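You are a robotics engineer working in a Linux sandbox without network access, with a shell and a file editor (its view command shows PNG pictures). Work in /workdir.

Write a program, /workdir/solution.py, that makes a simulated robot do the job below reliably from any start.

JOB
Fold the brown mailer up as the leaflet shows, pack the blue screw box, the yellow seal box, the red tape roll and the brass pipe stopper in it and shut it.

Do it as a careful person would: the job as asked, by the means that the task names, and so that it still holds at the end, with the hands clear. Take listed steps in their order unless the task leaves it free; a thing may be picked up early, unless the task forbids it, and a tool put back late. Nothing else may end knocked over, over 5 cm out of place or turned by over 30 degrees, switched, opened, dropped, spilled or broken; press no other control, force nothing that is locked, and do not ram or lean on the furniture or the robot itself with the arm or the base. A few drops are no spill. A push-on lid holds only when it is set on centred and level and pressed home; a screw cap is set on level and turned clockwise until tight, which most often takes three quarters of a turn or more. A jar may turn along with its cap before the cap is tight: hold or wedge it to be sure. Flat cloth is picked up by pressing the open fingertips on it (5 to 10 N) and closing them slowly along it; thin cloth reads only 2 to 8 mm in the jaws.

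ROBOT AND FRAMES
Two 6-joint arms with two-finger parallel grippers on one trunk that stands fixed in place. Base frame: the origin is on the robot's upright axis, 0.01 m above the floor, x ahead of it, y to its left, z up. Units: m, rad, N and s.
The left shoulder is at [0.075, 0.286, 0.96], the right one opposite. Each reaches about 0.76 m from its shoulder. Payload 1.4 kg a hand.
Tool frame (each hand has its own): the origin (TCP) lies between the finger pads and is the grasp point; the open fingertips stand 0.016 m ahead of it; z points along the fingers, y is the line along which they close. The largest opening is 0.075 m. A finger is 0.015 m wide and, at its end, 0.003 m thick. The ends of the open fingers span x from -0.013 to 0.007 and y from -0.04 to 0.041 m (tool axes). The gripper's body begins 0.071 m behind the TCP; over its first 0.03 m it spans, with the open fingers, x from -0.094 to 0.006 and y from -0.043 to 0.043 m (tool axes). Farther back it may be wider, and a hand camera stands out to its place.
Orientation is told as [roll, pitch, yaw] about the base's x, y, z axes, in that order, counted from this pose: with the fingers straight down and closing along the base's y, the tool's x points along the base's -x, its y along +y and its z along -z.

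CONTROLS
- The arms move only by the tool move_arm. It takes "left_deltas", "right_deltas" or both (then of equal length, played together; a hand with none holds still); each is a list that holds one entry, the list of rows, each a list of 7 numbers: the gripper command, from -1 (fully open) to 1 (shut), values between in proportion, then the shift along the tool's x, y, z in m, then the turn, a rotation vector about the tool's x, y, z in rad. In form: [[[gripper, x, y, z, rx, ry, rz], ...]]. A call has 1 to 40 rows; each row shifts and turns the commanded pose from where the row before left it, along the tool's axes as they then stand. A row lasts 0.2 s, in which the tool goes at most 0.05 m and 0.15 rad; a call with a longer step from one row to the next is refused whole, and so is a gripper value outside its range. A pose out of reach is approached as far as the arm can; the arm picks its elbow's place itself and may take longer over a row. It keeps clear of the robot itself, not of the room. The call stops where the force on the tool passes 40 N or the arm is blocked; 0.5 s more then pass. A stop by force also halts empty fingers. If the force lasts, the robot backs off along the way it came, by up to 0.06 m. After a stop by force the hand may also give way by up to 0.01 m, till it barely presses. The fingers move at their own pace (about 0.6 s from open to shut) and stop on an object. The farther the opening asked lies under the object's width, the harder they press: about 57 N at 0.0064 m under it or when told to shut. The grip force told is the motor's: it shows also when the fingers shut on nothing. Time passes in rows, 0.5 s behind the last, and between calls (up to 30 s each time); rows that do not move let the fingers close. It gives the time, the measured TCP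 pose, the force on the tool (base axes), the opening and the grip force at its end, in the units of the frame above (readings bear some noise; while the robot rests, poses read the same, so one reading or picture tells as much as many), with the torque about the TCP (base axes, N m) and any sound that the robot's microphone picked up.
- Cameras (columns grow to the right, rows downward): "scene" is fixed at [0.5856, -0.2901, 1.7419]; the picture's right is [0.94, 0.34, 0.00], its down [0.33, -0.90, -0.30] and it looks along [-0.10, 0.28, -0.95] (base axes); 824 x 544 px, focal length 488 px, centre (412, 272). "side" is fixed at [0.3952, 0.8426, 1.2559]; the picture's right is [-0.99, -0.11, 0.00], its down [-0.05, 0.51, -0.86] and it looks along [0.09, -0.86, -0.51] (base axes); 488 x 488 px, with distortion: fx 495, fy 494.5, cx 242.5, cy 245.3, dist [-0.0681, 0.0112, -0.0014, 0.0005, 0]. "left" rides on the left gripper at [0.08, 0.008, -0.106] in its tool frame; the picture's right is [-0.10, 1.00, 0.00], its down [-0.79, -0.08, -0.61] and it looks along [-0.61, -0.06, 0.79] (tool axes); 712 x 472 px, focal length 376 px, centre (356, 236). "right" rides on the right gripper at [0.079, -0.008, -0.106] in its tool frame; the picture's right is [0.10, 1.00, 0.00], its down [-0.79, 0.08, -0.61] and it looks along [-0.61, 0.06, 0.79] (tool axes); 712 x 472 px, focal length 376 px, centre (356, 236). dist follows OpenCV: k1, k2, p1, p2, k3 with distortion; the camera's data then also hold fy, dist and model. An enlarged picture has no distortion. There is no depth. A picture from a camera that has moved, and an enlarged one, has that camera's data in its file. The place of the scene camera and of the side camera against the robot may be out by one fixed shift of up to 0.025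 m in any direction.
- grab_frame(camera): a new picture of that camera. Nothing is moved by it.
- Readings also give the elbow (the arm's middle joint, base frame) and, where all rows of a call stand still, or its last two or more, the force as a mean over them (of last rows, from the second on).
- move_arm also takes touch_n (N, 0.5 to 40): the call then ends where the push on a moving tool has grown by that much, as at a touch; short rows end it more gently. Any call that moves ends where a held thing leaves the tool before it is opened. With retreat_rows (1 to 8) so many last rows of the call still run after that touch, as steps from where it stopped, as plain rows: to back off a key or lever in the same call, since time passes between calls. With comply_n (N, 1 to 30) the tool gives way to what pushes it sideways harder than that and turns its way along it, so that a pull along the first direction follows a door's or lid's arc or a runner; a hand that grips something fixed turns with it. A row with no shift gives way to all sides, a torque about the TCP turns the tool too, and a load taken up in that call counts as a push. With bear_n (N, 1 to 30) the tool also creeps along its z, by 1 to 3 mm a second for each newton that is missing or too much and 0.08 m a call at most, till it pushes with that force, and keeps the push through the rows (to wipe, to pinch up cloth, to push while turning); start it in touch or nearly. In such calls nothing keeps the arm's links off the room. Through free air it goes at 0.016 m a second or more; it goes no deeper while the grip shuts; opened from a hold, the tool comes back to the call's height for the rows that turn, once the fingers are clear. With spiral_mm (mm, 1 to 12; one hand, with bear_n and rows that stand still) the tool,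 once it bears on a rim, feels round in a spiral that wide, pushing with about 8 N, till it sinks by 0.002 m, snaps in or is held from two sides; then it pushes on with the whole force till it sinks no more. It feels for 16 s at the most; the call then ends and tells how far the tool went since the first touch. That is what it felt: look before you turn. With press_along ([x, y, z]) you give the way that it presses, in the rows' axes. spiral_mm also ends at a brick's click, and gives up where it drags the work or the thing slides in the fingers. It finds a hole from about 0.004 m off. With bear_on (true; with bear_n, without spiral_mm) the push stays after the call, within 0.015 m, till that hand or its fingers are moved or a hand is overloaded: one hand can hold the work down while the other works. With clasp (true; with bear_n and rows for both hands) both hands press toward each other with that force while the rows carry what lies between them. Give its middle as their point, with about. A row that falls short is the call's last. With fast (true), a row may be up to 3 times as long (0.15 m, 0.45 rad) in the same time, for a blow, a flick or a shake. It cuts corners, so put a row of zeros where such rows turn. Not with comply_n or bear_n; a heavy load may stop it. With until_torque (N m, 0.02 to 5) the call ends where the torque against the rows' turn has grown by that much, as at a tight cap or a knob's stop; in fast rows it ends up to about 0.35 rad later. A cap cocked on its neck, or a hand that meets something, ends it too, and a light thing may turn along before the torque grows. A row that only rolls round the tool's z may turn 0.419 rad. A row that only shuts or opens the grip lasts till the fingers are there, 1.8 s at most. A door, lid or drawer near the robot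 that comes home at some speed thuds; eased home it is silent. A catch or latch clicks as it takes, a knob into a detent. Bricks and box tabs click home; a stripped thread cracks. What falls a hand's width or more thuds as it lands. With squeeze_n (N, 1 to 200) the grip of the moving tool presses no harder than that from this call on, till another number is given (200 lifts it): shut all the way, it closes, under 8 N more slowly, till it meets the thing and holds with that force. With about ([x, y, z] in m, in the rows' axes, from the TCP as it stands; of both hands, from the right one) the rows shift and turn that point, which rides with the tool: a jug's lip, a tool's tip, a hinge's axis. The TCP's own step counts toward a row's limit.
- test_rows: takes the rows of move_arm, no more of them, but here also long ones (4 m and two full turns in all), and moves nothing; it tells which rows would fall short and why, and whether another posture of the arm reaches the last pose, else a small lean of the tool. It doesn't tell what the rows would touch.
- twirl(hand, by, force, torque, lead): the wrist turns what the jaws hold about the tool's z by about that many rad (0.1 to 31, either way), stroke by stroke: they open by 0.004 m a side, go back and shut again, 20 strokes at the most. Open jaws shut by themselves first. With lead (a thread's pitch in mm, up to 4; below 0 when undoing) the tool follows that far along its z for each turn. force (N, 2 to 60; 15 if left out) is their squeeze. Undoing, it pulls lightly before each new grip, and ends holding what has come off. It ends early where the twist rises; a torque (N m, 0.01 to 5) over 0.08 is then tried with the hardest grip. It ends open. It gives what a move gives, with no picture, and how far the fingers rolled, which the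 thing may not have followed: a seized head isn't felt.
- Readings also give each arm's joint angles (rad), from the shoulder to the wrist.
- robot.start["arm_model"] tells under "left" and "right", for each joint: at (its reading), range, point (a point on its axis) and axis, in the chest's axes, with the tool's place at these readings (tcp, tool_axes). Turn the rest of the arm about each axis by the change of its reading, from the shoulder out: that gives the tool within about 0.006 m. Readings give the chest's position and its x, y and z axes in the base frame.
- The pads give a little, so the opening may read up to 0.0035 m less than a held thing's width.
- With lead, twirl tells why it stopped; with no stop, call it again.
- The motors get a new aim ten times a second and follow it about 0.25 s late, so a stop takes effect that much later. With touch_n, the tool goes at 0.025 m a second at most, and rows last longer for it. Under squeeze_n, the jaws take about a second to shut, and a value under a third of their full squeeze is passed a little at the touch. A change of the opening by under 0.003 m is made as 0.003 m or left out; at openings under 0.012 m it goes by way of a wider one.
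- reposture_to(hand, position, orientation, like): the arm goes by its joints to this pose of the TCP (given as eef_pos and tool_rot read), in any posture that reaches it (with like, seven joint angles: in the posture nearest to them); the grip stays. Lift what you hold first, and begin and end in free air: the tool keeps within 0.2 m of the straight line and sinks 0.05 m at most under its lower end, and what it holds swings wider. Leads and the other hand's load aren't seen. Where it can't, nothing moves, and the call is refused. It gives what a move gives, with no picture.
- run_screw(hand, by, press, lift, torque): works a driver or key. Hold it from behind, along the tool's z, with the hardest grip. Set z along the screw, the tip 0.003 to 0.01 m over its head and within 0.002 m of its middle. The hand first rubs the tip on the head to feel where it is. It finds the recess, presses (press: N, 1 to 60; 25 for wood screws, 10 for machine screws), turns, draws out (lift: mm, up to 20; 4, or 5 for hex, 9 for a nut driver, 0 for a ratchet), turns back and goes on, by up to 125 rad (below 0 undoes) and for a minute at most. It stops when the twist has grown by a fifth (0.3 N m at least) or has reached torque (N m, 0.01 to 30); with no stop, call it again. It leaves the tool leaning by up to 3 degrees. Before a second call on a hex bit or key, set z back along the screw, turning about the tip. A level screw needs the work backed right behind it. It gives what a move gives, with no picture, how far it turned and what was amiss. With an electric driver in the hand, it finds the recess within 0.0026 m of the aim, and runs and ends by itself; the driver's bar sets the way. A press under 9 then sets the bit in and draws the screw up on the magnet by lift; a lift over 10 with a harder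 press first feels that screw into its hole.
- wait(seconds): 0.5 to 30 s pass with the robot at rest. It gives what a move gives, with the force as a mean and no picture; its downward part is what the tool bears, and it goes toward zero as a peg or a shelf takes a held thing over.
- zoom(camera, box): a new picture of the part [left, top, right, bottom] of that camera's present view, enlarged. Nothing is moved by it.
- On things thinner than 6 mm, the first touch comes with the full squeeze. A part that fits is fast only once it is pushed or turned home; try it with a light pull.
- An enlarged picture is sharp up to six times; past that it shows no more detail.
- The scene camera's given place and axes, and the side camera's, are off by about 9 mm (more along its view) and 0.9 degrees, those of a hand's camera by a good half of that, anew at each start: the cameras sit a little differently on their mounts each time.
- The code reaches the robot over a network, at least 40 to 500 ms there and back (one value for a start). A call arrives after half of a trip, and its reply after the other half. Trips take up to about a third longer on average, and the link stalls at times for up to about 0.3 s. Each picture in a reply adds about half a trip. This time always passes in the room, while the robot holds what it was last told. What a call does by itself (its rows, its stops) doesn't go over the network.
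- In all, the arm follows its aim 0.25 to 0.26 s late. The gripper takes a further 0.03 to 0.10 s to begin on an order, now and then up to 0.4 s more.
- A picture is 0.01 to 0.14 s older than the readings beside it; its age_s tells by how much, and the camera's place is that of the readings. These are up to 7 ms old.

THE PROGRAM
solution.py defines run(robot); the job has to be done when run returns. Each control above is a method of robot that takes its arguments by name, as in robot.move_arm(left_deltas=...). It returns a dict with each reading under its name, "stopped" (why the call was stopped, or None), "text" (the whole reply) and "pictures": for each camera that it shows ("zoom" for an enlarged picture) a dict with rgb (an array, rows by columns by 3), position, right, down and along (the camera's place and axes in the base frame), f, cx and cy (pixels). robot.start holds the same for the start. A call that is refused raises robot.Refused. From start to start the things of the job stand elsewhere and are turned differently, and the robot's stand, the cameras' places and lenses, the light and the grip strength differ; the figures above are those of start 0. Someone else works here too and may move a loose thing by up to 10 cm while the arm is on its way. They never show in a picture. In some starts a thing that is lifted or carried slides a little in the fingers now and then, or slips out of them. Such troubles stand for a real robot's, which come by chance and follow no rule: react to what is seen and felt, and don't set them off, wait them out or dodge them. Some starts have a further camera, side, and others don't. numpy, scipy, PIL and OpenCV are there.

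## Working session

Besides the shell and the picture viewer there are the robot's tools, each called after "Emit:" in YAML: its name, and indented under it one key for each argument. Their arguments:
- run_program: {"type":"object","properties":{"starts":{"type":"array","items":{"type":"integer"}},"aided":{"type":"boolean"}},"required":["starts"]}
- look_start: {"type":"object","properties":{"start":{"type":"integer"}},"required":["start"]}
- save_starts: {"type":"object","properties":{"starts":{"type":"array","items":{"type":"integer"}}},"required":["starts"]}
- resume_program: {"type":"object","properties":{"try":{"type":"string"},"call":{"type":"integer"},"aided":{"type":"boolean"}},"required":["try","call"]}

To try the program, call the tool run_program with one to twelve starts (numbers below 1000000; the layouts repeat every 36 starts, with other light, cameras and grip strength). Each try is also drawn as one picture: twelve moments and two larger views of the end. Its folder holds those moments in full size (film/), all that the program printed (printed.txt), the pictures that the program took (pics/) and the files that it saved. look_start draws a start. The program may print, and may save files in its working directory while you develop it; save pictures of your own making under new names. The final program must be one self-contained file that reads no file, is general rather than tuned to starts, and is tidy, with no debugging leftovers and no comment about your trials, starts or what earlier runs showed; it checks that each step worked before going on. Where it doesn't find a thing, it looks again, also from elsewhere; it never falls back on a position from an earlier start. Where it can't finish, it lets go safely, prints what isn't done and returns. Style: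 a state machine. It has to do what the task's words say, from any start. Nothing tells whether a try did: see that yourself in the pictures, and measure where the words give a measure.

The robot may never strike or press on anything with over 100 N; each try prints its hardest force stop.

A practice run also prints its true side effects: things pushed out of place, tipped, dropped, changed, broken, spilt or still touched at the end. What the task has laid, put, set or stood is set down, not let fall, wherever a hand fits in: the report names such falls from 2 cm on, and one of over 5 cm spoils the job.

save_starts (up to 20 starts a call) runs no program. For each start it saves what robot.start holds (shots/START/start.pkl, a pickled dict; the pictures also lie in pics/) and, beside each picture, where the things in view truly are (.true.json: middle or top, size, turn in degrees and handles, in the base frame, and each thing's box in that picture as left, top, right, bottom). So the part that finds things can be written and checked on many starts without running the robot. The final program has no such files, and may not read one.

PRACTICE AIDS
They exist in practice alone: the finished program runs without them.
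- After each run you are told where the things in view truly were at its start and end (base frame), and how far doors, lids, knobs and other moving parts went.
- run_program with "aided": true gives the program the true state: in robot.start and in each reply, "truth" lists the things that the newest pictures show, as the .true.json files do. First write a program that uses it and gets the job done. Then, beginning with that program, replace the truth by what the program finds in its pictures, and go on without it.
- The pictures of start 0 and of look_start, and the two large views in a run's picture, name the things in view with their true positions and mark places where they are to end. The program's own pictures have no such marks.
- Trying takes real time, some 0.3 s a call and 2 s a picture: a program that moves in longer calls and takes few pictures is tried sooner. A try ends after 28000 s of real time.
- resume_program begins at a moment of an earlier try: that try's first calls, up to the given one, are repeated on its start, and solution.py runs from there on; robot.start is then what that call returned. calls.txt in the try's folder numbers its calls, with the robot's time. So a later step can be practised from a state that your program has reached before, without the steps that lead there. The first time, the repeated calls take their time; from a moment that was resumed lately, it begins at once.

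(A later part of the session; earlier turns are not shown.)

```bash
cd /workdir && cat src/60_hands.py
```

```text
# ---------------------------------------------------------------- choosing hands and places

FACE = CARD / 2 + .1    # of the card above its middle
HOVER = 60
OVERHANG = 50           # how far a corner of the base may stand out beyond what is known to be table
TIGHT, EASY = .06, .13  # of a hand's ease
DRAGGED = np.array([(195, 0, 0), (130, 0, 0), (55, 0, 0), (55, -90, 0), (40, 90, 0), (60, 175, 0)])     # spots on the blank
GAUGING = [(-40, 0, 130, 0, -10, 0), (0, 0, 70, 60, -10, 0), (0, 0, 60, -60, -10, 0), (0, 0, 70, 0, -35, 0),
           (-30, 0, 70, 0, -10, 35), (-30, 0, 70, 0, -10, -35), (-100, 60, 60, 0, 0, 0), (-100, -60, 60, 0, 0, 0)]


@dataclass
class Jaws:
    """A hand that works across a crease: it closes in the x-z plane of a frame on the mailer."""
    cell: Cell
    side: str
    local: np.ndarray
    flip: int       # the camera is on this side along the crease
    pitch: float    # the fingers point this far along the crease
    trim: np.ndarray = field(default_factory=lambda: np.zeros(3))
    ease: float = 0
    partners: list = ()     # the other hand's bearings for what it does meanwhile

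    @property
    def frame(self):
        return self.cell.place @ self.local @ shift(*self.trim)

    @property
    def arm(self):
        return self.cell.arms[self.side]

    def __call__(self, tilt, width, finger, x, z, force=(0, 0), grip=None, y=0):
        """The step with the tip of the inner (-1) or outer (1) finger, or their middle (0), at x and z.

        With no tilt the fingers point along -z; a positive tilt turns them toward x.
        """
        down = np.array([sin(tilt), 0, -cos(tilt)])
        pose = axes(np.array([x, y, z]) - 5 * abs(sin(self.pitch)) * down,
                    self.flip * (Y * cos(self.pitch) - down * sin(self.pitch)),
                    down * cos(self.pitch) + Y * sin(self.pitch))
        at = self.arm.tip + Y * self.flip * finger * width / 2
        return Step(self.frame @ pose @ shift(*-at), width if grip is None else grip,
                    self.frame[:3, :3] @ [force[0], 0, force[1]], at)

    def on_flap(self, angle, radius, push=0, grip=0, y=0):
        """The step with the fingers on both faces of the flap, this far from its crease."""
        return self(angle - 90, CARD, 0, radius * cos(angle), radius * sin(angle), (0, -push), grip, y)

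    def sweeping(self, name, angle, share=1., out=0, grip=None, radius=38, lean=0):
        """The step with one fingertip pushing the flap's back and the other one closing in behind its parent."""
        push = share * moment(name, angle, self.cell.angles.get(name, 0)) / radius
        force = push * np.array([-np.interp(angle, (120, 160), (1, 0)) * sin(angle), max(0, cos(angle))])
        z = radius * sin(angle) + FACE - 4 * max(0, cos(angle)) + 3 * force[1]      # the parent gives way
        return self(-90 - lean, max(6, z + np.interp(angle, (80, 100, 120), (20, 10, 1.5))) / cos(lean), -1,
                    radius * cos(angle) + FACE + out, z, force, grip).folding({name: max(0, angle)})

    def palming(self, width, point, push):
        """The step with the edge of the palm pressing down, and a little inward, on a point."""
        step = self(0, width, 0, 0, 0, (-push / 5, -push))
        return replace(step.moved(shift(*apply(self.frame, point) - apply(step.pose, PALM))), at=PALM)

    def palm(self):
        return apply(inv(self.frame) @ self.arm.pose(), PALM)

    def move(self, steps, **options):
        self.cell.move({self.side: steps}, **options)

    def tip(self, finger=0):
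        return apply(inv(self.frame) @ self.arm.pose(), self.arm.tip + Y * self.flip * finger * self.arm.width / 2)

    def tilt(self):
        x, _, z = (inv(self.frame) @ self.arm.pose())[:3, 1] * self.flip
        return np.arctan2(z, x) / DEG

    def force(self):
        return -self.arm.force @ self.frame[:3, :3]

    def expect(self, thickness=CARD, slack=4):
        """Makes sure that the fingers hold something of this thickness."""
        if not max(.9, thickness - slack) < self.arm.width < thickness + slack:
            raise Setback(f'the {self.side} hand does not hold what it should')

    def land(self, tilt, width, finger, x, z=FACE):
        """Sets the fingertips down on the work and corrects its height by what they find."""
        self.move([self(tilt, width, finger, x, z + 6)])
        for _ in range(3):
            goal = self(tilt, width, finger, x, z - 1, (0, -7))
            self.move([self(tilt, width, finger, x, z), goal], pace=4)
            above = self.tip()[2] - apply(inv(self.frame) @ goal.pose, self.arm.tip)[2]
            self.trim[2] += np.clip(above - 1, -6, 6)
            if self.force()[2] < -5:
                return
        raise Setback('the fingertips find nothing to stand on')


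def free_places(start, wish, gap, turns=(0,), fits=lambda place: True):
    """Places about the wished one, the nearest first, to which a thing can be drawn with its gap above 0."""
    offsets = np.array(list(product(range(-260, 201, 20), range(-320, 321, 20), turns)))
    need, given = min(0, gap(start)) - 1, [np.full(3, np.inf)]
    for x, y, yaw in offsets[np.argsort(norm(offsets * (1, 1, 4)), kind='stable')]:
        place, away = shift(x, y) @ wish @ turn(2, yaw * DEG), np.array([x, y, 4 * yaw])
        if (norm(given - away).min() > .3 * norm(away) and fits(place) and gap(place) >= need
                and all(gap(between(start, place, part)) >= need - 8 for part in np.linspace(.15, .85, 6))):
            given.append(away)
            yield place


def grips(name):
    """Where along its crease a flap can be taken: the front wall has a notch in its middle."""
    return [crease(name, along=along) for along in ((-30, 30, -55, 55) if name == 'front wall' else (0,))]


class Hands(Cell):
    """Chooses the hands for a piece of work, and brings the mailer to where they reach it."""

    station = None      # x, y and heading about which the present work is best reached

    def options(self, frames, steps, sides=SIDES, pitches=range(-40, 41, 10), flips=(1, -1), beside=None, first=BLADES):
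        """The hands and their bearings, beginning with those that make the steps most comfortably."""
        rated = []
        for side, local, flip, pitch in product(sides, frames, flips, pitches):
            jaws = Jaws(self, side, local, flip, pitch)
            jaws.ease = self.ease(side, steps(jaws), beside, first)
            rated.append(jaws)
        return sorted(rated, key=lambda jaws: abs(jaws.pitch - np.mean(pitches)) / 600 * (jaws.ease > EASY)
                      - min(jaws.ease, .2) - jaws.ease / 100 - (jaws.ease > EASY))

    def within_reach(self, plan):
        """The hand that plan chooses; before that, the mailer is moved if the hand would be cramped."""
        jaws = plan()
        for _ in range(2):
            if jaws.ease < TIGHT and self.bring(lambda: plan().ease, max(0, jaws.ease) + .02):
                jaws = plan()
        if jaws.ease < 0:
            raise Setback('the hands do not reach the work')
        return jaws

    def choose(self, frames, steps, partner=None, **choices):
        """The best hand for these steps; partner gives, for a hand and its steps, the other one's bearings beside it."""
        def plan():
            options = self.options(frames, steps, **choices)
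            options = [jaws for rank, jaws in enumerate(options)
                       if sum(better.side == jaws.side for better in options[:rank]) < 3]
            for jaws in options:
                if partner and jaws.ease >= 0:
                    jaws.partners = partner(jaws.side, steps(jaws))
                    jaws.ease = min(hand.ease for hand in [jaws, *jaws.partners])
                if jaws.ease > EASY:
                    return jaws
            return max(options, key=lambda jaws: jaws.ease)
        jaws = self.within_reach(plan)
        self.park(other(jaws.side))
        return jaws

    def pressing(self, jaws):
        return [jaws(0, 60, 0, 0, 85), jaws(0, 60, 0, 0, FACE, (0, -22))]

    def presser(self, side, steps):
        """The best bearing of a hand to press the blank to the table while the one on this side makes its steps."""
        far = -np.sign(apply(inv(self.place), steps[-1].pose[:3, 3])[0])
        spots = [level(far * x, 5, 0, yaw) for x, yaw in product((45, 90, 125), range(0, 180, 45))]
        return self.options(spots, self.pressing, [other(side)], range(-40, 41, 20), beside=self.sweep(side, steps))[:1]

    def press(self, jaws):
        self.travel(jaws.side, self.pressing(jaws)[0])
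        jaws.land(0, 60, 0, 0)
        jaws.move(self.pressing(jaws)[1:])

    def take(self, jaws, steps, thickness=CARD, squeeze=200):
        """Goes to the first of the steps, makes the others, and sees that the fingers then hold a wall."""
        self.travel(jaws.side, steps[0])
        jaws.move(steps[1:], squeeze=squeeze)
        jaws.expect(thickness)

    def withdraw(self, side):
        """Eases a hand that presses on something, and lifts it off."""
        arm = self.arms[side]
        pose = arm.pose()
        inward = unit((arm.shoulder - pose[:3, 3]) * [1, 1, 0])
        ways = [[Step(shift(*way * far) @ pose, arm.width) for far in (2, 40, 80)]
                for way in (Z, -pose[:3, 2], Z + .4 * inward, Z + .4 * X)]
        self.move({side: max(ways, key=lambda steps: min(.05, self.ease(side, steps[1:], self.sweep(other(side)))))},
                  pace=20)

    def release(self, side, width):
        """Eases a hand that holds something, opens it and lifts it off."""
        arm = self.arms[side]
        self.move({side: [Step(arm.pose(), opening) for opening in [arm.opening] * 3 + [width] * 2]})
        self.withdraw(side)

    def along(self, step, name, angles):
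        """The step moved along with a panel as the folds go on to these angles."""
        angles = {**step.angles, **angles}
        before, after = (self.place @ panel_frames({**self.angles, **folds})[NAMES.index(name)]
                         for folds in (step.angles, angles))
        return step.moved(after @ inv(before)).folding(angles)

    def survey(self, count):
        """Finds the flat blank, and calibrates the arms and the cameras on so many pictures of it by each hand."""
        def from_above():
            self.park(*SIDES)
            self.place = find_mailer(self.view('scene'), self.place, {}, 300, range(-180, 180, 5))
            fit = self.match(self.overhead(apply(self.place, (0, 60, 0)), 280), doubt=(30, 30, 30, 1, 1, 10))
            if fit.share < .6:
                raise Setback('the blank is not to be seen')
            return fit.place

        def taken(side):
            return sum(shot[0] == side for shot in self.shots)
        self.shots = []
        seen = from_above()
        self.place = level(*seen[:3, 3], heading(seen))
        for side, arm in self.arms.items():
            for x, y, z, yaw, pitch, roll in GAUGING:
                away = (self.place[:3, 3] - arm.shoulder) * [1, 1, 0]
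                pose = (level(*self.place[:3, 3], heading(axes(X, away, Z)))
                        @ turn(1, pitch * DEG, (x + np.clip(norm(away), 320, 455) - norm(away), y, z))
                        @ turn(0, roll * DEG) @ turn(2, yaw * DEG) @ turn(1, np.pi))
                if taken(side) < count and self.ease(side, [Step(pose, OPEN)]) > .1:
                    self.gauge(side, pose)
            self.park(side)
        place, self.height = self.place, self.place[2, 3]
        moved = norm(to_vector(inv(seen) @ from_above())[[0, 1, 5]])
        self.p('survey', [taken(side) for side in SIDES], fm(moved), fm(to_vector(place)[[0,1,2,5]],0), *[fm(np.std([to_vector(inv(a.tool(s[1]+a.sag(s[1])))@place@s[2]@inv(a.mount)) for s in self.shots if s[0]==a.side]+[np.zeros(6)],0)[:3],1)+' |' for a in self.arms.values()])
        if moved > 4 or min(map(taken, SIDES)) < count * .6:
            raise Setback('the blank was moved, or the hands saw too little of it')
        self.place, self.scene_error = place, place @ inv(seen) @ self.scene_error

    def map_table(self):
        """Finds the tray and the leaflet; the table is known to be there between them and the blank."""
        self.search(TRAY)
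        points = [apply(self.place, EDGE_POINT), *(thing.outline() for thing in self.things.values())]
        leaflet = find_leaflet(self.view('scene'), self.place)
        if leaflet is not None:
            self.leaflet = fence(leaflet)
            points.append(leaflet)
        self.table = fence(np.concatenate(points))

    def feel_tips(self, side):
        """Learns by touching the base how far the fingertips stand out."""
        jaws = self.choose([level(0, 0, 0, yaw) for yaw in (0, 90)], lambda jaws: [jaws(0, 30, 0, 0, z) for z in (0, 60)],
                           sides=[side], pitches=range(-30, 31, 15))
        self.travel(side, jaws(0, 30, 0, 0, 40))
        jaws.land(0, 30, 0, 0)
        jaws.arm.tip, jaws.trim = jaws.arm.tip + jaws.trim, np.zeros(3)
        jaws.move([jaws(0, 30, 0, 0, z) for z in (5, HOVER)], pace=20)

    def rims(self):
        """Points all over the mailer as it is folded now, in its own frame."""
        return carried(panel_frames(self.angles)[EDGE_PANEL[::4]], EDGE_POINT[::4])

    def bring(self, rate=lambda: 1, least=0):
        """Moves the mailer to the free place nearest to its station that rates well; tells whether there is one."""
        def gap(place):
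            points = apply(place, rims)
            return min(self.clutter(points).min() - 20, box_distance(points - 20 * Z, *TRUNK[0]).min() - 15,
                       OVERHANG - outside(self.table, points[EDGE_PANEL[::4] == 0]).max())

        def rated(place):
            """The mailer will end up a little beside its goal, and that has to do as well."""
            rating = np.inf
            for x, y in ((0, 0), (6, 6), (-6, -6), (6, -6), (-6, 6)):
                self.place = shift(x, y) @ place
                rating = min(rating, rate() + TIGHT * bool(x)) if rating > best[0] else rating
            return rating, place
        rims, start, best = self.rims(), self.place, (least, None)
        x, y, yaw = self.station
        for place in islice(free_places(start, level(x, y, self.height, yaw), gap, range(-42, 43, 6)), 100):
            best = max(best, rated(place), key=lambda pair: pair[0])
            if best[0] > EASY:
                break
        self.place, goal = start, best[1]
        self.p('bring', fm(to_vector(start)[[0,1,5]],0), '->', goal is not None and fm(to_vector(goal)[[0,1,5]],0), fm(best[0],2))
        for _ in range(4):
            if goal is None or norm(to_vector(inv(goal) @ self.place)[[0, 1, 5]] / (9, 9, 3)) < 1:
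                break
            (self.tow if self.angles.get('front wall', 0) > 70 else self.slide)(goal)
            self.locate()
        return goal is not None

    def haul(self, paths, squeeze=200):
        """Takes hands through their steps, and on by as much as friction has held the soft arms back."""
        ends = {side: apply(path[-1].pose, TIP) for side, path in paths.items()}
        for _ in range(3):
            self.move(paths, pace=10, squeeze=squeeze)
            lags = {side: (end - apply(self.arms[side].pose(), TIP)) * [1, 1, 0] for side, end in ends.items()}
            paths = {side: [path[-1].moved(shift(*lags[side]))] for side, path in paths.items()}
            self.p(' lag', *[fm(l[:2],0) for l in lags.values()])
            if max(map(norm, lags.values())) < 3 or min(self.ease(*path) for path in paths.items()) < .01:
                break

    def slide(self, goal):
        """Drags the blank over the table with a fingertip of each hand, as far toward the goal as they reach."""
        def dragging(jaws):
            first = jaws(0, 10, 0, 0, FACE)
            places = [between(self.place, goal, part) for part in np.linspace(0, 1, 5)]
            track = [apply(place, jaws.local[:3, 3]) for place in places]
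            return [first.back(70, 10)] + [
                replace(first.moved(shift(*point - track[0])), force=5 * unit(point - last) - 14 * Z, place=place)
                for last, point, place in zip(track[:1] + track, track, places)]
        frames = panel_frames(self.angles)
        spots = [spot for spot in np.r_[DRAGGED, DRAGGED * [-1, 1, 1]]
                 if frames[panel_at(spot)][2, 2] > .999 and outside(self.table, apply(goal, spot)) < OVERHANG / 2]
        for share in (1, .6, .6, .6):
            goal = between(self.place, goal, share)
            able = [[jaws for spot in spots
                     for jaws in self.options([axes(spot, cross(apply(inv(self.place), arm.shoulder) - spot, Z), Z)],
                                              dragging, [side], range(-45, 16, 15), [1])[:1] if jaws.ease > TIGHT]
                    for side, arm in self.arms.items()]
            pairs = [(min(norm(left.local[:2, 3] - right.local[:2, 3]) / 1000, left.ease,
                          self.ease('right', dragging(right), self.sweep('left', dragging(left)))), left, right)
                     for left, right in product(*able)]
            ease, *hands = max(pairs, key=lambda pair: pair[0], default=[0])
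            if ease > .1:
                break
        else:
            raise Setback('the hands cannot drag the blank')
        self.p('slide', share, fm(ease,2), *[(jaws.local[:2, 3], jaws.pitch) for jaws in hands])
        self.park('right')
        for jaws in hands:
            self.travel(jaws.side, dragging(jaws)[0])
            jaws.land(0, 10, 0, 0)
        self.haul({jaws.side: dragging(jaws)[1:] for jaws in hands})
        self.place = goal
        for side in SIDES:
            self.withdraw(side)

    def towing(self, frames, start, goal, grip, mailer):
        """The best hand, and its steps, to draw a thing from start to goal by a wall: angle, height and opening."""
        def steps(jaws):
            over, beside, held = (jaws.on_flap(angle, radius + more, 0, width)
                                  for more, width in ((55, opening), (0, opening), (0, 0)))
            return [replace(step.moved(place @ inv(start)), place=place if mailer else None) for step, place in
                    zip([over, beside, *[held] * 6, beside, over], [start, start, *places, goal, goal])]
        angle, radius, opening = grip
        places = [between(start, goal, part) for part in np.linspace(0, 1, 6)]
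        jaws = self.options(frames, steps)[0]
        return jaws, steps(jaws)

    def draw(self, jaws, path, squeeze=200):
        self.park(other(jaws.side))
        self.take(jaws, path[:2] + path[2:3] * 4, squeeze=squeeze)
        self.haul({jaws.side: path[3:-2]}, squeeze)
        jaws.move([Step(jaws.arm.pose(), path[-1].width)] * 2 + path[-1:], squeeze=squeeze)

    def tow(self, goal):
        """Draws the mailer by its standing front wall, as far toward the goal as one hand reaches."""
        for share in (1, .6, .6):
            goal = between(self.place, goal, share)
            jaws, path = self.towing(grips('front wall'), self.place, goal, (self.angles['front wall'], 40, 44), True)
            if jaws.ease > .02:
                self.p('tow', share, jaws.side, jaws.pitch, fm(jaws.ease,2))
                self.draw(jaws, path)
                self.place = goal
                return
        raise Setback('no hand can draw the mailer')
```

```bash
cd /workdir && cat src/70_folding.py
```

```text
# ---------------------------------------------------------------- folding

CREASED = 78    # a wall that has been held at this angle stays half way up
WALL = 9.8      # thickness of a finished side wall


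class Folder(Hands):
    """The ways in which one hand, or both, work the card."""

    def lift(self, name):
        """Stands on the parent with one finger, catches the flap's edge with the other and tips it up."""
        top, press, squeeze = (48, 20, 10) if 'ear' in name else (41, 23, 14) if 'inner' in name else (48, 25, 18)
        length = span(name)
        width = min(OPEN, length + 16)
        inner, flat = (length - width) * .58, -CARD / width / DEG
        jaws = self.choose(grips(name), lambda jaws: [jaws(0, OPEN, -1, inner, HOVER)] + [
            jaws(tilt, length, -1, 0, FACE, (0, -press)) for tilt in (0, top)], pitches=range(-30, 31, 10))
        self.travel(jaws.side, jaws(0, OPEN, -1, inner, HOVER))
        if not self.recognise(self.view(jaws.side)) or norm(jaws.tip(-1)[:2] - (inner, 0)) > 25:
            raise Setback('the blank is not where it was')
        tilt = flat - .8
        jaws.land(tilt, width, -1, inner)
        for _ in range(3):
            jaws.move([jaws(tilt, width, -1, inner, FACE, (0, -press))], pace=8)
            jaws.trim[2] -= np.clip((jaws.force()[2] + press) / 3.5, -3, 3)
            if abs(jaws.tilt() - flat) < .8:
                break
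            tilt -= np.clip(jaws.tilt() - flat, -1, 1)
        jaws.move([jaws(tilt + more, length - inner, -1, inner, FACE, (0, -press), length + 2)
                   for more in (0, 0, .3, .6)], squeeze=squeeze)
        width = jaws.arm.width
        jaws.move([jaws(top * part, width + (length - 3 - width) * part, -1, inner + (width - length) * part,
                        FACE + part, (-.2 * squeeze * sin(top * part), -press), 0)
                   for part in np.r_[-.02, np.linspace(.02, 1, 12)]], squeeze=squeeze)
        self.dwell()
        width, inner, rest = jaws.arm.width, jaws.tip(-1)[0] - 1, rest_after(top) - 4
        if width > length - 12:
            back = [jaws(top + (rest - top) * part, width + (length + 3 - width) * part, -1, inner, FACE + 1,
                         (0, -press + (press - 3) * part)) for part in np.linspace(0, 1, 5)]
            back += [jaws(rest, length + 6, -1, inner - 1, 4), jaws(rest / 2, OPEN, -1, inner - 7, 10)]
        else:
            back = [jaws(jaws.tilt(), width, -1, inner, 20)]
        jaws.move(back + [jaws(0, OPEN, -1, -10, HOVER + 10)])
        self.recognise(self.view(jaws.side), {name: range(0, 50, 4)})

    def pinching(self, jaws, name, tilt, depth=20, spare=7):
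        """The steps that straddle a raised flap, and those that close on it, which turns it to 90 + tilt."""
        length, start = span(name), self.angles[name]
        depth = min(depth, (length * sin(start) - 1 - spare * abs(sin(tilt))) / cos(tilt))

        def closing(angle, push, more=None, deep=depth):
            width = min(OPEN, depth * np.tan((90 + tilt - angle) * DEG) + CARD)
            return jaws(tilt, width, 1, length * cos(angle) + deep * sin(tilt) + FACE,
                        length * sin(angle) - deep * cos(tilt), (0, -push),
                        min(OPEN, width + more) if more else 0).folding({name: angle})
        return ([closing(start, 0, 2 * spare + 10, -20), closing(start, 0, 2 * spare)],
                [closing(start, 0)] * 3 + [closing(start + (90 + tilt - start) * part ** 1.5, 3)
                                           for part in np.linspace(.2, 1, 8)])

    def pinch(self, jaws, name, tilt):
        """Takes a raised flap by its faces; gives the grip's distance from the crease."""
        straddle, close = self.pinching(jaws, name, tilt)
        self.travel(jaws.side, straddle[0])
        jaws.move(straddle[1:])
        jaws.move(close, squeeze=25)
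        jaws.move(close[-1:] * 2)
        jaws.expect()
        return jaws.tip()[2] / cos(tilt) - 5 * abs(sin(jaws.pitch))

    def bend(self, name, turned, top):
        """Pinches a raised flap whose parent lies on the table, turns it so far and pushes it on to top with one finger."""
        def pushing(jaws, radius, angle, tilt, width, share=1):
            along, back = np.array([cos(angle), sin(angle)]), np.array([sin(angle), -cos(angle)])
            force = -(back + .8 * sin(angle) * along) * share * moment(name, angle) / radius
            return jaws(tilt, width, 1, *radius * along + FACE * back, force).folding({name: angle})

        def onward(jaws, radius):
            return ([jaws.on_flap(angle, radius, 5).folding({name: angle}) for angle in np.linspace(90 + tilt, turned, 10)]
                    + [pushing(jaws, radius, *part)
                       for part in np.linspace((turned, turned - 98, 13), (top, 8, 30), 12 * (top > turned))])

        def back(jaws, radius):
            if top > turned:
                return [*(pushing(jaws, radius, *part) for part in np.linspace((top, 8, 30, 1), (90, 8, 45, 0), 7)),
                        jaws(0, OPEN, 0, 0, span(name) + 25)]
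            return [jaws.on_flap(angle, radius + out, 0, grip).folding({name: angle}) for angle, out, grip in (
                (top - 20, 0, 0), (top - 40, 0, 0), (98, 0, 0), (90, 0, 30), (90, 0, 60), (90, 45, OPEN))]

        def steps(jaws):
            return self.pinching(jaws, name, tilt)[0] + onward(jaws, span(name) - 18)[::3] + back(jaws, span(name) - 18)[-1:]
        tilt = max(-20, self.angles[name] - 90)
        jaws = self.choose(grips(name), steps, pitches=range(-42, 43, 7))
        radius = self.pinch(jaws, name, tilt)
        jaws.move(onward(jaws, radius), pace=8)
        self.dwell()
        self.see('bent')
        jaws.move(back(jaws, radius), pace=8)
        self.angles[name] = 88
        self.recognise(self.view(jaws.side), {name: range(16, 112, 4)})

    def swing_ear(self, side):
        """Takes an ear of the standing front wall from above, turns it about its crease and leaves the wall upright."""
        name, down, top, rest = f'{side} front ear', SIGN[side], 160, 94

        def at(jaws, angle, wall, height=38, grip=0):
            step = jaws.on_flap(angle, 33, 0, grip, down * (23.5 - height)).folding({name: angle})
            return self.along(step, name, {'front wall': wall})

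        def steps(jaws):
            first = self.angles[name]
            start = max(22, first)
            return [*(jaws(start - 90, CARD, 0, 34 * cos(first), 34 * sin(first), grip=50, y=down * (23.5 - height))
                      for height in (90, 38)),
                    *[at(jaws, start, 88)] * 3, *(at(jaws, angle, 89) for angle in np.linspace(start, top, 8)),
                    *(at(jaws, angle, 90.5) for angle in np.linspace(top, rest, 5)[1:]),
                    *[at(jaws, rest, 90.5, grip=30)] * 2, at(jaws, rest, 86, 90, OPEN)]
        jaws = self.choose([crease(name, self.angles)], steps, self.presser, pitches=down * np.arange(60, 121, 10))
        self.press(*jaws.partners)
        self.take(jaws, steps(jaws)[:5])
        jaws.move(steps(jaws)[5:13])
        self.dwell()
        self.see('swung')
        jaws.expect()
        jaws.move(steps(jaws)[13:])
        self.angles.update({name: rest, 'front wall': 87})
        self.recognise(self.view(jaws.side), {name: range(-20, 104, 4)})
        self.withdraw(other(jaws.side))

    def by_ear(self, jaws, angle, grip=0, push=0):
        """The step with the fingers on an ear of the back wall while that stands at this angle."""
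        step = jaws(0, CARD, 0, 0, 24, grip=grip, y=5)
        return replace(self.along(step.folding({'back wall': 0}), 'back wall', {'back wall': angle}), force=-push * Z)

    def over_ear(self, jaws, angle):
        return self.by_ear(replace(jaws, pitch=15 - angle), angle).back(55, 60)

    def raise_back(self, sides, top, after, partner):
        """Chooses a hand to turn the back wall up to top by an ear and to make some steps after that; gives all its steps."""
        def steps(jaws):
            return [self.over_ear(jaws, start), self.by_ear(jaws, start, 44), *[self.by_ear(jaws, start)] * 3,
                    *(self.by_ear(jaws, angle, 0, 8) for angle in np.linspace(start, top, 8)), *after(jaws)]
        start = self.angles.get('back wall', 0)
        jaws = self.choose([shift(*PANELS[f'{side} back ear'].pivot) for side in sides], steps, partner,
                           sides=sides, pitches=range(-51, -26, 4))
        return jaws, steps(jaws)

    def crease_back(self):
        """Bends the back wall, so that it stays part way up, while the other hand keeps the blank from tipping."""
        def after(jaws):
            return [self.by_ear(jaws, 66, 0, 3), self.by_ear(jaws, 45), *[self.by_ear(jaws, 45, 40)] * 2, self.over_ear(jaws, 45)]
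        jaws, path = self.raise_back(SIDES, 87, after, self.presser)
        self.take(jaws, path[:5])
        jaws.move(path[5:13])
        self.angles['back wall'] = 87
        self.press(*jaws.partners)
        jaws.move(path[13:])
        self.angles['back wall'] = 45
        self.park(jaws.side)
        self.withdraw(other(jaws.side))

    def hold_back(self):
        """Holds the back wall upright with the left hand; gives the right hand's bearings for its side wall."""
        jaws, path = self.raise_back(['left'], 91, lambda jaws: [self.by_ear(jaws, 91, 0, 18)], self.side_hands)
        self.take(jaws, path[:5])
        path = path[5:]
        for _ in range(3):
            jaws.move(path)
            self.angles['back wall'] = 91
            self.recognise(self.overhead(apply(self.place, (0, 50, 80)), 220), {'back wall': range(60, 105, 2)})
            if abs(self.angles['back wall'] - 90.5) < 2:
                return jaws.partners
            path = [self.along(path[-1].folding({}), 'back wall', {'back wall': 91})]
        raise Setback('the back wall does not come upright')

    def raised(self, jaws, angle, force):
        """The step that holds a side flap by its inner wall with its outer wall at this angle."""
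        inner, outer = f'{jaws.side} inner wall', f'{jaws.side} outer wall'
        pinched = self.pinching(jaws, inner, -25)[1][-1]
        step = self.along(pinched, inner, {outer: angle, inner: np.interp(angle, (0, CREASED), (65, 12))})
        return replace(step, force=jaws.frame[:3, :3] @ [-sin(angle), 0, cos(angle)] * force)

    def raising(self, jaws):
        return (self.pinching(jaws, f'{jaws.side} inner wall', -25)[0]
                + [self.raised(jaws, angle, 1 + angle / 45) for angle in np.linspace(13, CREASED, 6)])

    def rolling(self, jaws):
        """The steps that roll a side flap over the ears between the open fingers."""
        def folded(angle, radius, tilt):
            """The inner wall lies at this angle to the table."""
            x, z = -7 + radius * cos(angle) + FACE * sin(angle), 67 + radius * sin(angle) - FACE * cos(angle)
            return jaws(tilt, (FACE - x) / cos(tilt), -1, x, z, (-4, -4)).folding(
                {outer: 90, top: (angle - 90) / 2, inner: (angle - 90) / 2})
        outer, top, inner = (f'{jaws.side} {part}' for part in ('outer wall', 'wall top', 'inner wall'))
        return [jaws(-40, OPEN, -1, 90, 88),
                jaws(-40, OPEN, -1, 40, 93, (-2, 0)).folding({outer: 60, inner: 35}),
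                jaws(-40, OPEN, -1, -8, 97, (-2, 0)).folding({outer: 80, top: 10, inner: 40}),
                jaws(-40, 60, -1, -27, 86, (-2, -2)).folding({outer: 90, top: 20, inner: 45}),
                *(folded(*stage) for stage in ((180, 24, -40), (205, 24, -40), (225, 28, -36), (240, 35, -26),
                                               (250, 42, -14), (260, 44, -7), (270, 45, -3)))]

    def side_hands(self, holder, holding):
        """The other hand's best bearings to roll the flap on its side and, if that still lies flat, to raise it."""
        side = other(holder)
        work = [(crease(f'{side} outer wall', along=SIGN[side] * 30), self.rolling, (39, 42, 45))]
        if self.angles.get(f'{side} outer wall', 0) < 25:
            work.append((crease(f'{side} inner wall'), self.raising, (10, 20, 25, 30, 35, 40)))
        return [self.options([frame], lambda jaws: [step.folding({**step.angles, 'back wall': 90}) for step in steps(jaws)],
                             [side], SIGN[side] * np.array(pitches), beside=self.sweep(holder, holding[-1:]))[0]
                for frame, steps, pitches in work]

    def raise_side(self, jaws):
        """Takes a side flap by its inner wall and creases its outer wall, while the other hand holds the box."""
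        self.pinch(jaws, f'{jaws.side} inner wall', -25)
        jaws.move(self.raising(jaws)[2:], pace=8)
        self.see('raised', (0, 0, 0), 160)
        jaws.expect()
        self.dwell()
        last = self.raised(jaws, 47, 0)
        jaws.move([self.raised(jaws, 62, 2), last] + [replace(last, width=40)] * 2 + [last.back(45, OPEN)])
        self.angles.update({f'{jaws.side} outer wall': 45, f'{jaws.side} inner wall': 25})

    def roll(self, jaws):
        """Rolls a creased side flap over the ears and presses its tabs home with the palm."""
        side, path = jaws.side, self.rolling(jaws)
        self.travel(side, path[0])
        self.heard = ''
        jaws.move(path[1:], pace=6, spin=3)
        self.see('roll', (SIGN[side] * 60, 0, 30), 130)
        self.angles.update(path[-1].angles)
        for _ in range(4):      # the tabs ride up on the base only while the fingers ease off
            if jaws.arm.width < 12.5:
                break
            jaws.move([jaws(2, jaws.arm.width + 7, 1, FACE + 2, 24)] * 2 + [jaws(-6, 9, 1, FACE, 25, (-3, 0))] * 3)
            self.see('pump', (SIGN[side] * 60, 0, 30), 130)
        jaws.move([jaws.palming(0, (-3.5, jaws.palm()[1], z), push) for z, push in ((76, 4), (70, 10))],
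                  pace=5, spin=3, squeeze=6)
        for _ in range(5):      # a hard grip brings the tabs over their slots, a loose one lets them slide in
            for width, push, squeeze in ((0, 14, 45), (0, 24, 5), (0, 25, 5), (14, 25, 45)):
                jaws.move([jaws.palming(width, jaws.palm(), push)] * 7, squeeze=squeeze)
            self.see(f'press {jaws.palm()} {jaws.force()}', (SIGN[side] * 60, 0, 30), 130)
            if self.heard.count('click') >= 2:
                break
        else:
            raise Setback('the tabs did not click home')
        self.angles.update(dict.fromkeys([*path[-1].angles, f'{side} front ear', f'{side} back ear', 'front wall',
                                          'back wall'], 90))

    def hold_wall(self):
        """Holds the box down by its finished right wall; gives the left hand's bearings for the other wall."""
        def steps(jaws):
            return [jaws(0, WALL, 0, CARD / 2 - WALL / 2, z, (0, -push), grip)
                    for z, push, grip in ((95, 0, 50), (35, 0, 44), *[(35, 0, 0)] * 3, (35, 15, 0))]
        jaws = self.choose([crease('right outer wall', along=10)], steps, self.side_hands, sides=['right'], pitches=(33, 39, 45))
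        self.take(jaws, steps(jaws), WALL)
        return jaws.partners

    def steadying(self, jaws):
        return [jaws.on_flap(90, *part) for part in ((95, 0, 50), (40, 0, 44), *[(40, 0, 0)] * 3, (40, 10, 0))]

    def steadier(self, side, steps):
        """The best bearing of a hand to hold the box by its front wall while the one on this side makes its steps."""
        return self.options(grips('front wall'), self.steadying, [other(side)], range(-30, 31, 10),
                            beside=self.sweep(side, steps))[:1]

    def steady(self, jaws):
        self.take(jaws, self.steadying(jaws))
        self.place = self.place @ shift(y=-jaws.tip()[0])

    def crease_tuck(self):
        """Pinches the tuck of the standing lid and bends it over, while the other hand holds the box."""
        def steps(jaws):
            parts = [(first, 85, 0, 50), (first, 32, 0, 44), *[(first, 32, 0, 0)] * 3,
                     *((angle, 32, moment('tuck', angle, first) / span('lid'), 0) for angle in np.linspace(first, top, 9)),
                     (60, 32, 1, 0), (rest, 32, 0, 0), *[(rest, 32, 0, 40)] * 2, (rest, 85, 0, 44)]
            return [jaws.on_flap(*part).folding({'tuck': part[0]}) for part in parts]
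        first, top, rest = self.angles.get('tuck', 0), 76, 43
        jaws = self.choose([crease('tuck', self.angles, along) for along in (-45, 0, 45)], steps, self.steadier,
                           pitches=(-62, -54, -46, -38, 38, 46, 54, 62))
        self.steady(*jaws.partners)
        self.take(jaws, steps(jaws)[:5])
        jaws.move(steps(jaws)[5:14])
        self.dwell()
        self.see('tuck', (0, 20, 120), 130)
        jaws.expect()
        jaws.move(steps(jaws)[14:])
        self.angles['tuck'] = rest
        self.park(jaws.side)
        self.release(other(jaws.side), 40)

    def fold_wing(self, side, last):
        """Pushes a wing of the standing lid round and clamps it against the lid, while the other hand holds the box.

        After the last wing that other hand has to reach the tuck.
        """
        name, sign, first = f'{side} wing', SIGN[side], self.angles.get(f'{side} wing', 0)

        def steps(jaws):
            return [jaws.sweeping(name, first - 50, 0, 45), jaws.sweeping(name, first - 50, 0, 12),
                    *(jaws.sweeping(name, angle) for angle in np.linspace(first, 160, 17)),
                    *[jaws.sweeping(name, 170, grip=0)] * 3]

        def partner(side, path):
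            return self.steadier(side, path) + (self.lid_hands(side, path[-1])[:1] if last else [])
        jaws = self.choose([crease(name, self.angles, -sign * 22)], lambda jaws: steps(jaws)[::3], partner, sides=[side],
                           pitches=[-sign * pitch for pitch in (42, 48, 54)], flips=[sign])
        self.steady(jaws.partners[0])
        self.travel(side, steps(jaws)[0])
        jaws.move(steps(jaws)[1:], pace=8, spin=4, squeeze=25)
        self.see('sweep', (sign * 50, 20, 90), 130)
        jaws.expect(3 * CARD)
        self.angles[name] = 172
        self.dwell()
        return jaws

    def free_wing(self, jaws):
        name = f'{jaws.side} wing'
        self.angles[name] = rest_after(self.angles[name])
        jaws.move([*(jaws.sweeping(name, angle) for angle in (160, 140, 120, 95)),
                   jaws.sweeping(name, 80, 0), jaws.sweeping(name, 80, 0, 45)], pace=8)

    def tucking(self, jaws):
        first = self.angles.get('tuck', 0)
        return [jaws.sweeping('tuck', first - 45, 0, 25), jaws.sweeping('tuck', first - 45, 0, 8),
                *(jaws.sweeping('tuck', angle, radius=34, lean=np.interp(angle, (45, 100), (0, 30)), grip=grip)
                  for angle, grip in np.linspace((first, 25 + first / 2), (112, 52), 13))]

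    def lowering(self, jaws, held):
        def at(step, lid, push):
            return replace(self.along(step.folding({'tuck': 105}), 'lid', {'lid': lid}), force=-push * Z)
        deep = apply(inv(jaws.frame) @ held.pose, jaws.arm.tip + Y * jaws.flip * held.width / 2)[0] - 3
        return [*(at(held, lid, 3) for lid in np.linspace(0, 66, 9)),
                *(at(jaws(tilt, width, 1, deep, -FACE), lid, push) for tilt, width, lid, push in (
                    (-132, held.width + 6, 66, 4), (-145, 58, 66, 4), (-160, 72, 69, 4), (-168, 72, 76, 6),
                    (-175, 72, 83, 7), (-178, 72, 87, 9)))]

    def lid_hands(self, side, clamping):
        """The bearings of the hand that shuts the lid while the one on this side clamps it."""
        return self.options([crease('tuck', self.angles, SIGN[side] * 25)],
                            lambda jaws: self.tucking(jaws)[::2] + self.lowering(jaws, self.tucking(jaws)[-1])[::2],
                            [other(side)], [-SIGN[side] * pitch for pitch in (28, 36, 44)], beside=self.sweep(side, [clamping]))

    def shut_lid(self, clamp):
        """While one hand clamps the lid, the other folds the tuck down on a wing; then it leads the lid down by that fold."""
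        jaws = clamp.partners[1]
        self.p('tuck', jaws.flip, jaws.pitch, fm(jaws.ease,2))
        path = self.tucking(jaws)
        self.travel(jaws.side, path[0])
        jaws.move(path[1:], pace=8)
        jaws.move([replace(path[-1], width=0)], squeeze=16)
        self.see('V', (0, 20, 120), 130)
        jaws.expect(32, 14)
        held = Step(jaws.arm.pose(), jaws.arm.width - 2)
        jaws.move([replace(held, force=-5 * Z)])
        self.free_wing(clamp)
        path = self.lowering(jaws, held)
        jaws.move(path[:7], pace=15, spin=8)
        lag = path[6].pose[:3, 3] - jaws.arm.pose()[:3, 3]
        self.see(f'lower {lag}', (0, 0, 90), 130)
        jaws.move([step.moved(shift(*lag)) for step in path[7:]], pace=15, spin=8)
        self.see('lower', (0, 0, 90), 130)
        self.angles.update({'lid': 88, 'tuck': 90})
        self.withdraw(jaws.side)

    def press_lid(self):
        """Presses the lid down; tells whether it has come level with the walls."""
        jaws = self.choose([shift(0, -30, span('back wall'))], self.pressing, pitches=range(-30, 31, 15))
        self.travel(jaws.side, self.pressing(jaws)[0])
        jaws.move([jaws(0, 60, 0, 0, -1, (0, -push)) for push in (0, 14)], pace=6)
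        self.dwell(10)
        home = jaws.tip()[2] < 3
        self.see(f'home {jaws.tip()} {jaws.force()}')
        self.withdraw(jaws.side)
        return home
```

```bash
cd /workdir && cat src/50_cell.py
```

```text
# ---------------------------------------------------------------- moving and looking

PARKED = np.array([-65, -38, 130, 78, 90, 80]) * DEG       # folded up over the trunk
LEAFLET = 330       # height of the leaflet on its stand


def other(side):
    return SIDES[side == 'left']


class Cell:
    """The robot at the table, and what it knows about the mailer."""

    def __init__(self, robot):
        self.robot = robot
        self.arms = {side: Arm(side, robot.start) for side in SIDES}
        self.place = level(380, 0, 750, 0)      # the middle of the arms' reach: where the search begins
        self.height = self.place[2, 3]
        self.angles = {}
        self.things, self.packed = {}, {}       # the loose things by name: on the table, and in the mailer's frame
        self.handled = None                     # the one that a hand is meant to touch
        self.leaflet = self.table = None        # fences round the leaflet and round what is known to be table
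        self.scene_error = np.eye(4)
        self.tints = dict.fromkeys(robot.start['pictures'], 0)
        self.shots = []
        self.heard = ''

    def call(self, name, **arguments):
        reply = getattr(self.robot, name)(**arguments)
        for side, arm in self.arms.items():
            if side + '_eef_pos' in reply:
                arm.note(reply)
        return reply

    def send(self, orders, pace, spin, squeeze):
        """Plays lists of (pose, opening), one for each hand, with at most pace and spin to a row."""
        marks = {side: [(self.arms[side].order, None)] for side in orders}
        for k in range(max(map(len, orders.values()))):
            goals = {side: path[min(k, len(path) - 1)] for side, path in orders.items()}
            ways = [to_vector(inv(marks[side][-1][0]) @ goals[side][0]) for side in orders]
            count = int(max(max(norm(way[:3]) / pace, norm(way[3:]) / spin) for way in ways) - 1e-6) + 1
            for side, (pose, opening) in goals.items():
                marks[side] += [(between(marks[side][-1][0], pose, (i + 1) / count), opening) for i in range(count)]
        rows = {side + '_deltas': [[[float(np.clip(1 - 2 * opening / OPEN, -1, 1)),
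                                     *(to_vector(inv(last) @ pose) * np.repeat([.001, DEG], 3)).tolist()]
                                    for (last, _), (pose, opening) in zip(path, path[1:41])]]
                for side, path in marks.items()}
        reply = self.call('move_arm', **rows, squeeze_n=squeeze)
        self.heard += str(reply.get('heard', ''))
        trouble = reply['stopped'] or 'out of reach' in reply['text'] and 'a pose was out of reach'
        eased = re.search(r'row (\d+).*left the tool', trouble or '')     # card that gives way feels like a loss
        done = int(eased[1]) if eased else 40
        rest = {side: path[done + 1:] or path[-1:] for side, path in marks.items()}
        for side, arm in self.arms.items():
            if side in marks:
                arm.order, arm.opening = marks[side][:done + 1][-1]
                arm.squeeze = squeeze
            if reply['stopped'] or trouble and side in marks:
                rest.setdefault(side, [(arm.order, arm.opening)])
                arm.order = arm.read
        if trouble and not eased:
            raise Setback(trouble)
        if eased or max(map(len, marks.values())) > done + 1:
            self.send(rest, pace, spin, squeeze)

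    def move(self, paths, pace=12, spin=6, squeeze=200):
        """Takes each hand named in paths through its steps."""
        orders = {}
        for side, steps in paths.items():
            arm = self.arms[side]
            true, q = arm.aim(steps)
            if arm.leeway(q).min() < -.12 or self.room(side, (true, q), steps[0].width, None) < -10:
                raise Setback(f'the {side} arm cannot make this move')
            poses = arm.tool(np.clip(q, arm.low + .005, arm.high - .005))
            orders[side] = [(pose, step.width) for pose, step in zip(poses, steps)]
        self.send(orders, pace, spin, squeeze)

    def sweep(self, side, steps=None):
        """Centres and radii of balls that cover an arm along these steps, or as it stands: truly, and as it reads."""
        arm = self.arms[side]
        q = np.array(arm.aim(steps)) if steps else arm.joints(np.array([[arm.pose()] * 2, [arm.read, arm.order]]))
        centres, radii = arm.balls(q, max(step.width for step in steps) if steps else arm.width)
        return centres.reshape(2, -1, 3), np.tile(radii, q.shape[1])

    def room(self, side, q, width, beside):
        """The least distance of the arm, at its true and its read angles, from the trunk, itself and the balls beside it."""
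        centres, radii = self.arms[side].balls(np.array(q), width)
        nearest = np.min([box_distance(centres, *box) for box in TRUNK], 0)
        if beside:
            apart = [(cdist(own.reshape(-1, 3), others) - beside[1]).min(1) for own, others in zip(centres, beside[0])]
            nearest = np.minimum(nearest, np.reshape(apart, nearest.shape) - 4)
        upper_arm = norm(centres[0, ..., -5:, :] - centres[0][..., [CAMERA], :]).min() - radii[-1] - radii[CAMERA]
        return min((nearest - radii).min(), upper_arm)

    def clutter(self, points):
        """How far the points are from the loose things and from the leaflet."""
        far = [thing.distance(points) for name, thing in self.things.items() if name != self.handled]
        if self.leaflet is not None:
            far.append(np.maximum(outside(self.leaflet, points) - 20, points[..., 2] - self.height - LEAFLET))
        return np.min(far, 0, initial=1000)

    def clearance(self, side, q, step, first=0):
        """The least distance of the arm's balls from other things and, from the first on, from table and mailer."""
        centres, radii = self.arms[side].balls(q, step.width)
        frames = (self.place if step.place is None else step.place) @ panel_frames({**self.angles, **step.angles})
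        nearest = np.minimum(card_distance(frames, centres), centres[..., 2] - self.place[2, 3])
        return min((nearest - radii)[..., first:].min(), (self.clutter(centres) - radii).min())

    def ease(self, side, steps, beside=None, first=BLADES):
        """How comfortably a hand can make these steps, its first balls touching the work; below 0 it cannot."""
        arm, width = self.arms[side], max(step.width for step in steps)
        leeway = arm.leeway(arm.joints(np.array([step.pose for step in steps]))).min()
        if leeway < -.05:
            return leeway - 1
        true, ordered = arm.aim(steps)
        ease = min(arm.leeway(np.r_[true, ordered]).min(), self.room(side, (true, ordered), width, beside) / 150)
        return ease if ease < 0 else min(ease, *(self.clearance(side, *part, first) / 20 for part in zip(true, steps)))

    def find_way(self, side, step, margin):
        """The shortest way, as joint angles, on which a hand gets to a step with this margin all round, or None."""
        arm, beside = self.arms[side], self.sweep(other(side))
        ends = np.array([arm.joints(arm.order), arm.aim([step])[1][0]])
        hand = Step(step.pose, max(arm.width, step.width))

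        def free(q):
            true = q + arm.offset
            return np.array([self.room(side, (true, q), hand.width, beside), self.clearance(side, true, hand),
                             arm.leeway(q).min() * 500, 500 - abs(arm.tool(q)[..., 1, 3]).max()])

        def raised(q, height, lean):
            pose = arm.tool(q)
            inward = unit((arm.shoulder - pose[:3, 3]) * [1, 1, 0]) * lean
            return np.clip(arm.joints(shift(*(inward + Z) * height) @ pose), arm.low + .05, arm.high - .05)

        def leg(a, b):
            return np.linspace(marks[a], marks[b], int(abs(marks[b] - marks[a]).max() / .07) + 2)[1:]
        need, chance = np.minimum(margin, np.minimum(*map(free, ends)) - [2, 2, 2, 30]), np.random.default_rng(margin)
        marks = [raised(*how) for how in product([*ends, ends.mean(0)], (50, 110, 180), (.2, 1))]
        marks += [q + chance.normal(0, spread, 6) for q, spread in product(marks, (.15, .3, .45, .6))]
        marks = np.array([*ends, *(q for q in marks if all(free(q) >= need))])
        apart = cdist(marks, marks, w=(4, 4, 3, 1, 1, .3))
        queue, reached = [(apart[0, k] + apart[k, 1], apart[0, k], [0, k]) for k in range(1, len(marks))], {0}
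        heapify(queue)
        while queue:
            _, far, route = heappop(queue)
            if route[-1] not in reached and all(free(leg(*route[-2:])) >= need):
                if route[-1] == 1:
                    return np.concatenate(list(map(leg, route, route[1:])))
                reached.add(route[-1])
                for k, more in enumerate(apart[route[-1]]):
                    heappush(queue, (far + more + apart[k, 1], far + more, route + [k]))
        return None

    def travel(self, side, step, squeeze=200):
        """Takes a hand through free air to a step."""
        arm = self.arms[side]
        for margin in (15, 5):
            if (path := self.find_way(side, step, margin)) is not None:
                self.send({side: [(pose, step.width) for pose in arm.tool(path)]}, 48, 8.4, squeeze)
                if norm(to_vector(inv(arm.order) @ arm.read) / np.repeat([8, 3], 3)) > 1 + arm.load:
                    arm.order = arm.read
                return
        raise Setback(f'the {side} arm finds no free way')

    def park(self, *sides):
        for arm in map(self.arms.get, sides):
            if abs(arm.joints(arm.read) - PARKED).max() > .15:
                self.travel(arm.side, Step(arm.tool(PARKED + arm.offset), OPEN))

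    def dwell(self, seconds=7):
        """Holds still while a bent crease takes its set."""
        self.call('wait', seconds=seconds)

    def view(self, camera, box=None):
        """A new picture, with the parts that the robot hides marked."""
        reply = (self.call('grab_frame', camera=camera) if box is None else
                 self.call('zoom', camera=camera, box=[int(edge) for edge in box]))
        picture = reply['pictures'][camera if box is None else 'zoom']
        if camera in SIDES:
            arm = self.arms[camera]
            view = View(picture, arm.pose(False) @ arm.mount, self.tints[camera])
            view.hide_hand(arm.pose(False), arm.width)
        else:
            error = self.scene_error if camera == 'scene' else np.eye(4)
            view = View(picture, error @ camera_pose(picture), self.tints[camera])
            corners = view.project(np.array(list(product(*zip(*TRUNK[0])))))[0]
            cv2.fillPoly(view.seen, [cv2.convexHull(corners[1::2].astype(np.int32))], 0)
        self.tints[camera] = view.tints
        for side, arm in self.arms.items():
            if side != camera:
                view.hide_balls(*arm.balls(arm.joints(arm.pose(False)), arm.width))
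        return view

    def overhead(self, point, radius):
        """An enlarged picture from the scene camera of what lies within radius of a point."""
        picture = self.robot.start['pictures']['scene']
        size = np.array(picture['rgb'].shape[1::-1])
        x, y, depth = apply(inv(self.scene_error @ camera_pose(picture)), point)
        half = size / size[1] * min(radius * picture['f'] / depth, size[1] / 2 - 1)
        middle = np.clip([picture['cx'], picture['cy']] + picture['f'] * np.array([x, y]) / depth, half, size - half)
        return self.view('scene', [*middle - half, *middle + half])

    def match(self, view, free=None, doubt=(10, 10, 1, .15, .15, 4)):
        """The best fit of the mailer to a view; free names panels and the angles that they may have."""
        flat, fits = level(*self.place[:2, 3], self.height, heading(self.place)), []
        for reach, turns in ((0, [0]), (45, range(-12, 13, 2)), (150, range(-40, 41, 2))):
            place, angles = find_mailer(view, flat, self.angles, reach, turns) if reach else flat, dict(self.angles)
            if free:
                place = fit_mailer(view, place, angles, doubt, (), (14, 8, 4)).place
                for name, choices in free.items():
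                    angles[name] = find_angle(view, place, angles, name, choices)[0]
            fits.append(fit_mailer(view, place, angles, doubt, list(free or ()), (14, 8, 4, 3, 3)[bool(free):]))
            if fits[-1].share > .75:
                break
        return max(fits, key=lambda fit: fit.share * fit.matched.sum() ** .5)

    def hover(self, side, point, lowest):
        """Takes a hand to where its camera looks down on a point; tells whether there is such a place."""
        shoulder = self.arms[side].shoulder
        away = (point - shoulder) * [1, 1, 0]
        for height, farthest in product((lowest, lowest + 50), (470, 420, 370)):
            x, y, _ = shoulder + unit(away) * np.clip(norm(away) - .8 * height + 35, 250, farthest)
            step = Step(level(x, y, self.height + height, heading(axes(X, away, Z))) @ turn(1, np.pi), OPEN)
            if self.ease(side, [step], first=0) > .05:
                self.travel(side, step)
                return True
        return False

    def views(self, point, radius):
        """Pictures of what lies about a point: by the scene camera, then by each hand from above."""
        self.park(*SIDES)
        yield self.overhead(point, radius)
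        for side in SIDES:
            if self.hover(side, point, 200):
                view = self.view(side)
                self.park(side)
                yield view

    def recognise(self, view, free=None):
        """Brings the mailer's place, and the free angles, up to date; tells whether the view shows the mailer."""
        fit = self.match(view, free)
        if fit.share < .5 or fit.matched.sum() < 40:
            return False
        self.place = fit.place
        self.angles.update({name: fit.angles[name] for name in free or () if fit.matched[family(name)].sum() > 5})
        return True

    def locate(self, free=None):
        """Finds the mailer again, with both hands out of the way."""
        if not any(self.recognise(view, free) for view in self.views(apply(self.place, (0, 50, 30)), 260)):
            raise Setback('the mailer is not to be seen')

    def inside(self, point):
        return box_distance(apply(inv(self.place), point)[:2], (-88, -56), (88, 56)) < 0

    def floor(self, name):
        """What tells how high the surface is on which this thing lies at a point."""
        def height(point):
            on_tray = name != TRAY and TRAY in self.things and self.things[TRAY].beside(point) < 0
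            return self.height - CARD / 2 + (4 if on_tray else CARD * self.inside(point))
        return height

    def search(self, name):
        """Finds a loose thing: where it was, where any camera shows its colour, or from elsewhere."""
        def views():
            if name in self.things:
                yield self.overhead(last, radius)
            for camera in sorted(set(self.robot.start['pictures']) - set(SIDES)):
                for _, foot in find_patches(self.view(camera), kind, floor):
                    yield from islice(self.views(foot, radius), 1 if camera == 'scene' else 3)
            yield from self.views(last, 2 * radius)
        kind, floor, radius = KINDS[name], self.floor(name), 100 + KINDS[name].size[1] / 3
        last = self.things[name].frame[:3, 3] if name in self.things else self.place[:3, 3]
        self.park(*SIDES)
        for view in views():
            if found := find_thing(view, kind, floor):
                self.things[name] = found
                return True
        return False

    def gauge(self, side, pose):
        """Takes one picture of the flat blank for the calibration of the arms."""
        arm = self.arms[side]
        self.travel(side, Step(pose, OPEN))
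        view = self.view(side)
        flat = level(*self.place[:3, 3], heading(self.place))
        fits = [fit_mailer(view, find_mailer(view, shift(z=rise) @ flat, {}, 75, range(-12, 13, 2)), {},
                           (20, 20, 20, 4, 4, 4), (), (30, 20, 14, 8, 4, 3, 3))
                for rise in ((0,) if any(shot[0] == side for shot in self.shots) else (-25, 0, 25))]
        fit = max(fits, key=lambda fit: fit.share)
        if fit.share > .7 and fit.matched.sum() > 80:
            self.shots.append((side, arm.joints(arm.read), inv(fit.place) @ view.pose,
                               find_camera_place(view, arm.drawn_mount)))
            self.calibrate()

    def calibrate(self):
        """Fits the joints' offsets, the cameras' mounts and the blank's place to the pictures taken."""
        for side, arm in self.arms.items():
            places = [shot[3] for shot in self.shots if shot[0] == side and shot[3] is not None]
            if places:
                arm.drawn_mount[:3, 3] = np.median(places, 0)
        rough, tips = level(*self.place[:3, 3], heading(self.place)), shift(6, 0, 15.5)

        def misses(v):
            self.place, out = rough @ level(*v[30:]), [v[:30] / np.tile(np.repeat([3, .3, .4], [6, 6, 3]), 2)]
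            for arm, part in zip(self.arms.values(), v[:30].reshape(2, 15)):
                arm.offset, arm.flex = part[:6] * DEG, FLEX * (1 + part[6:12])
                arm.mount = tips @ from_vector([0, 0, 0, *part[12:]]) @ inv(tips) @ arm.drawn_mount
                shots = [shot for shot in self.shots if shot[0] == arm.side]
                if shots:
                    q = np.array([shot[1] for shot in shots])
                    seen = self.place @ np.array([shot[2] for shot in shots]) @ inv(arm.mount)
                    out += [to_vector(d) / np.repeat([1, .3], 3) for d in inv(arm.tool(q + arm.sag(q))) @ seen]
            return np.concatenate(out)
        misses(least_squares(misses, np.zeros(34), loss='soft_l1', f_scale=2, max_nfev=12).x)
```

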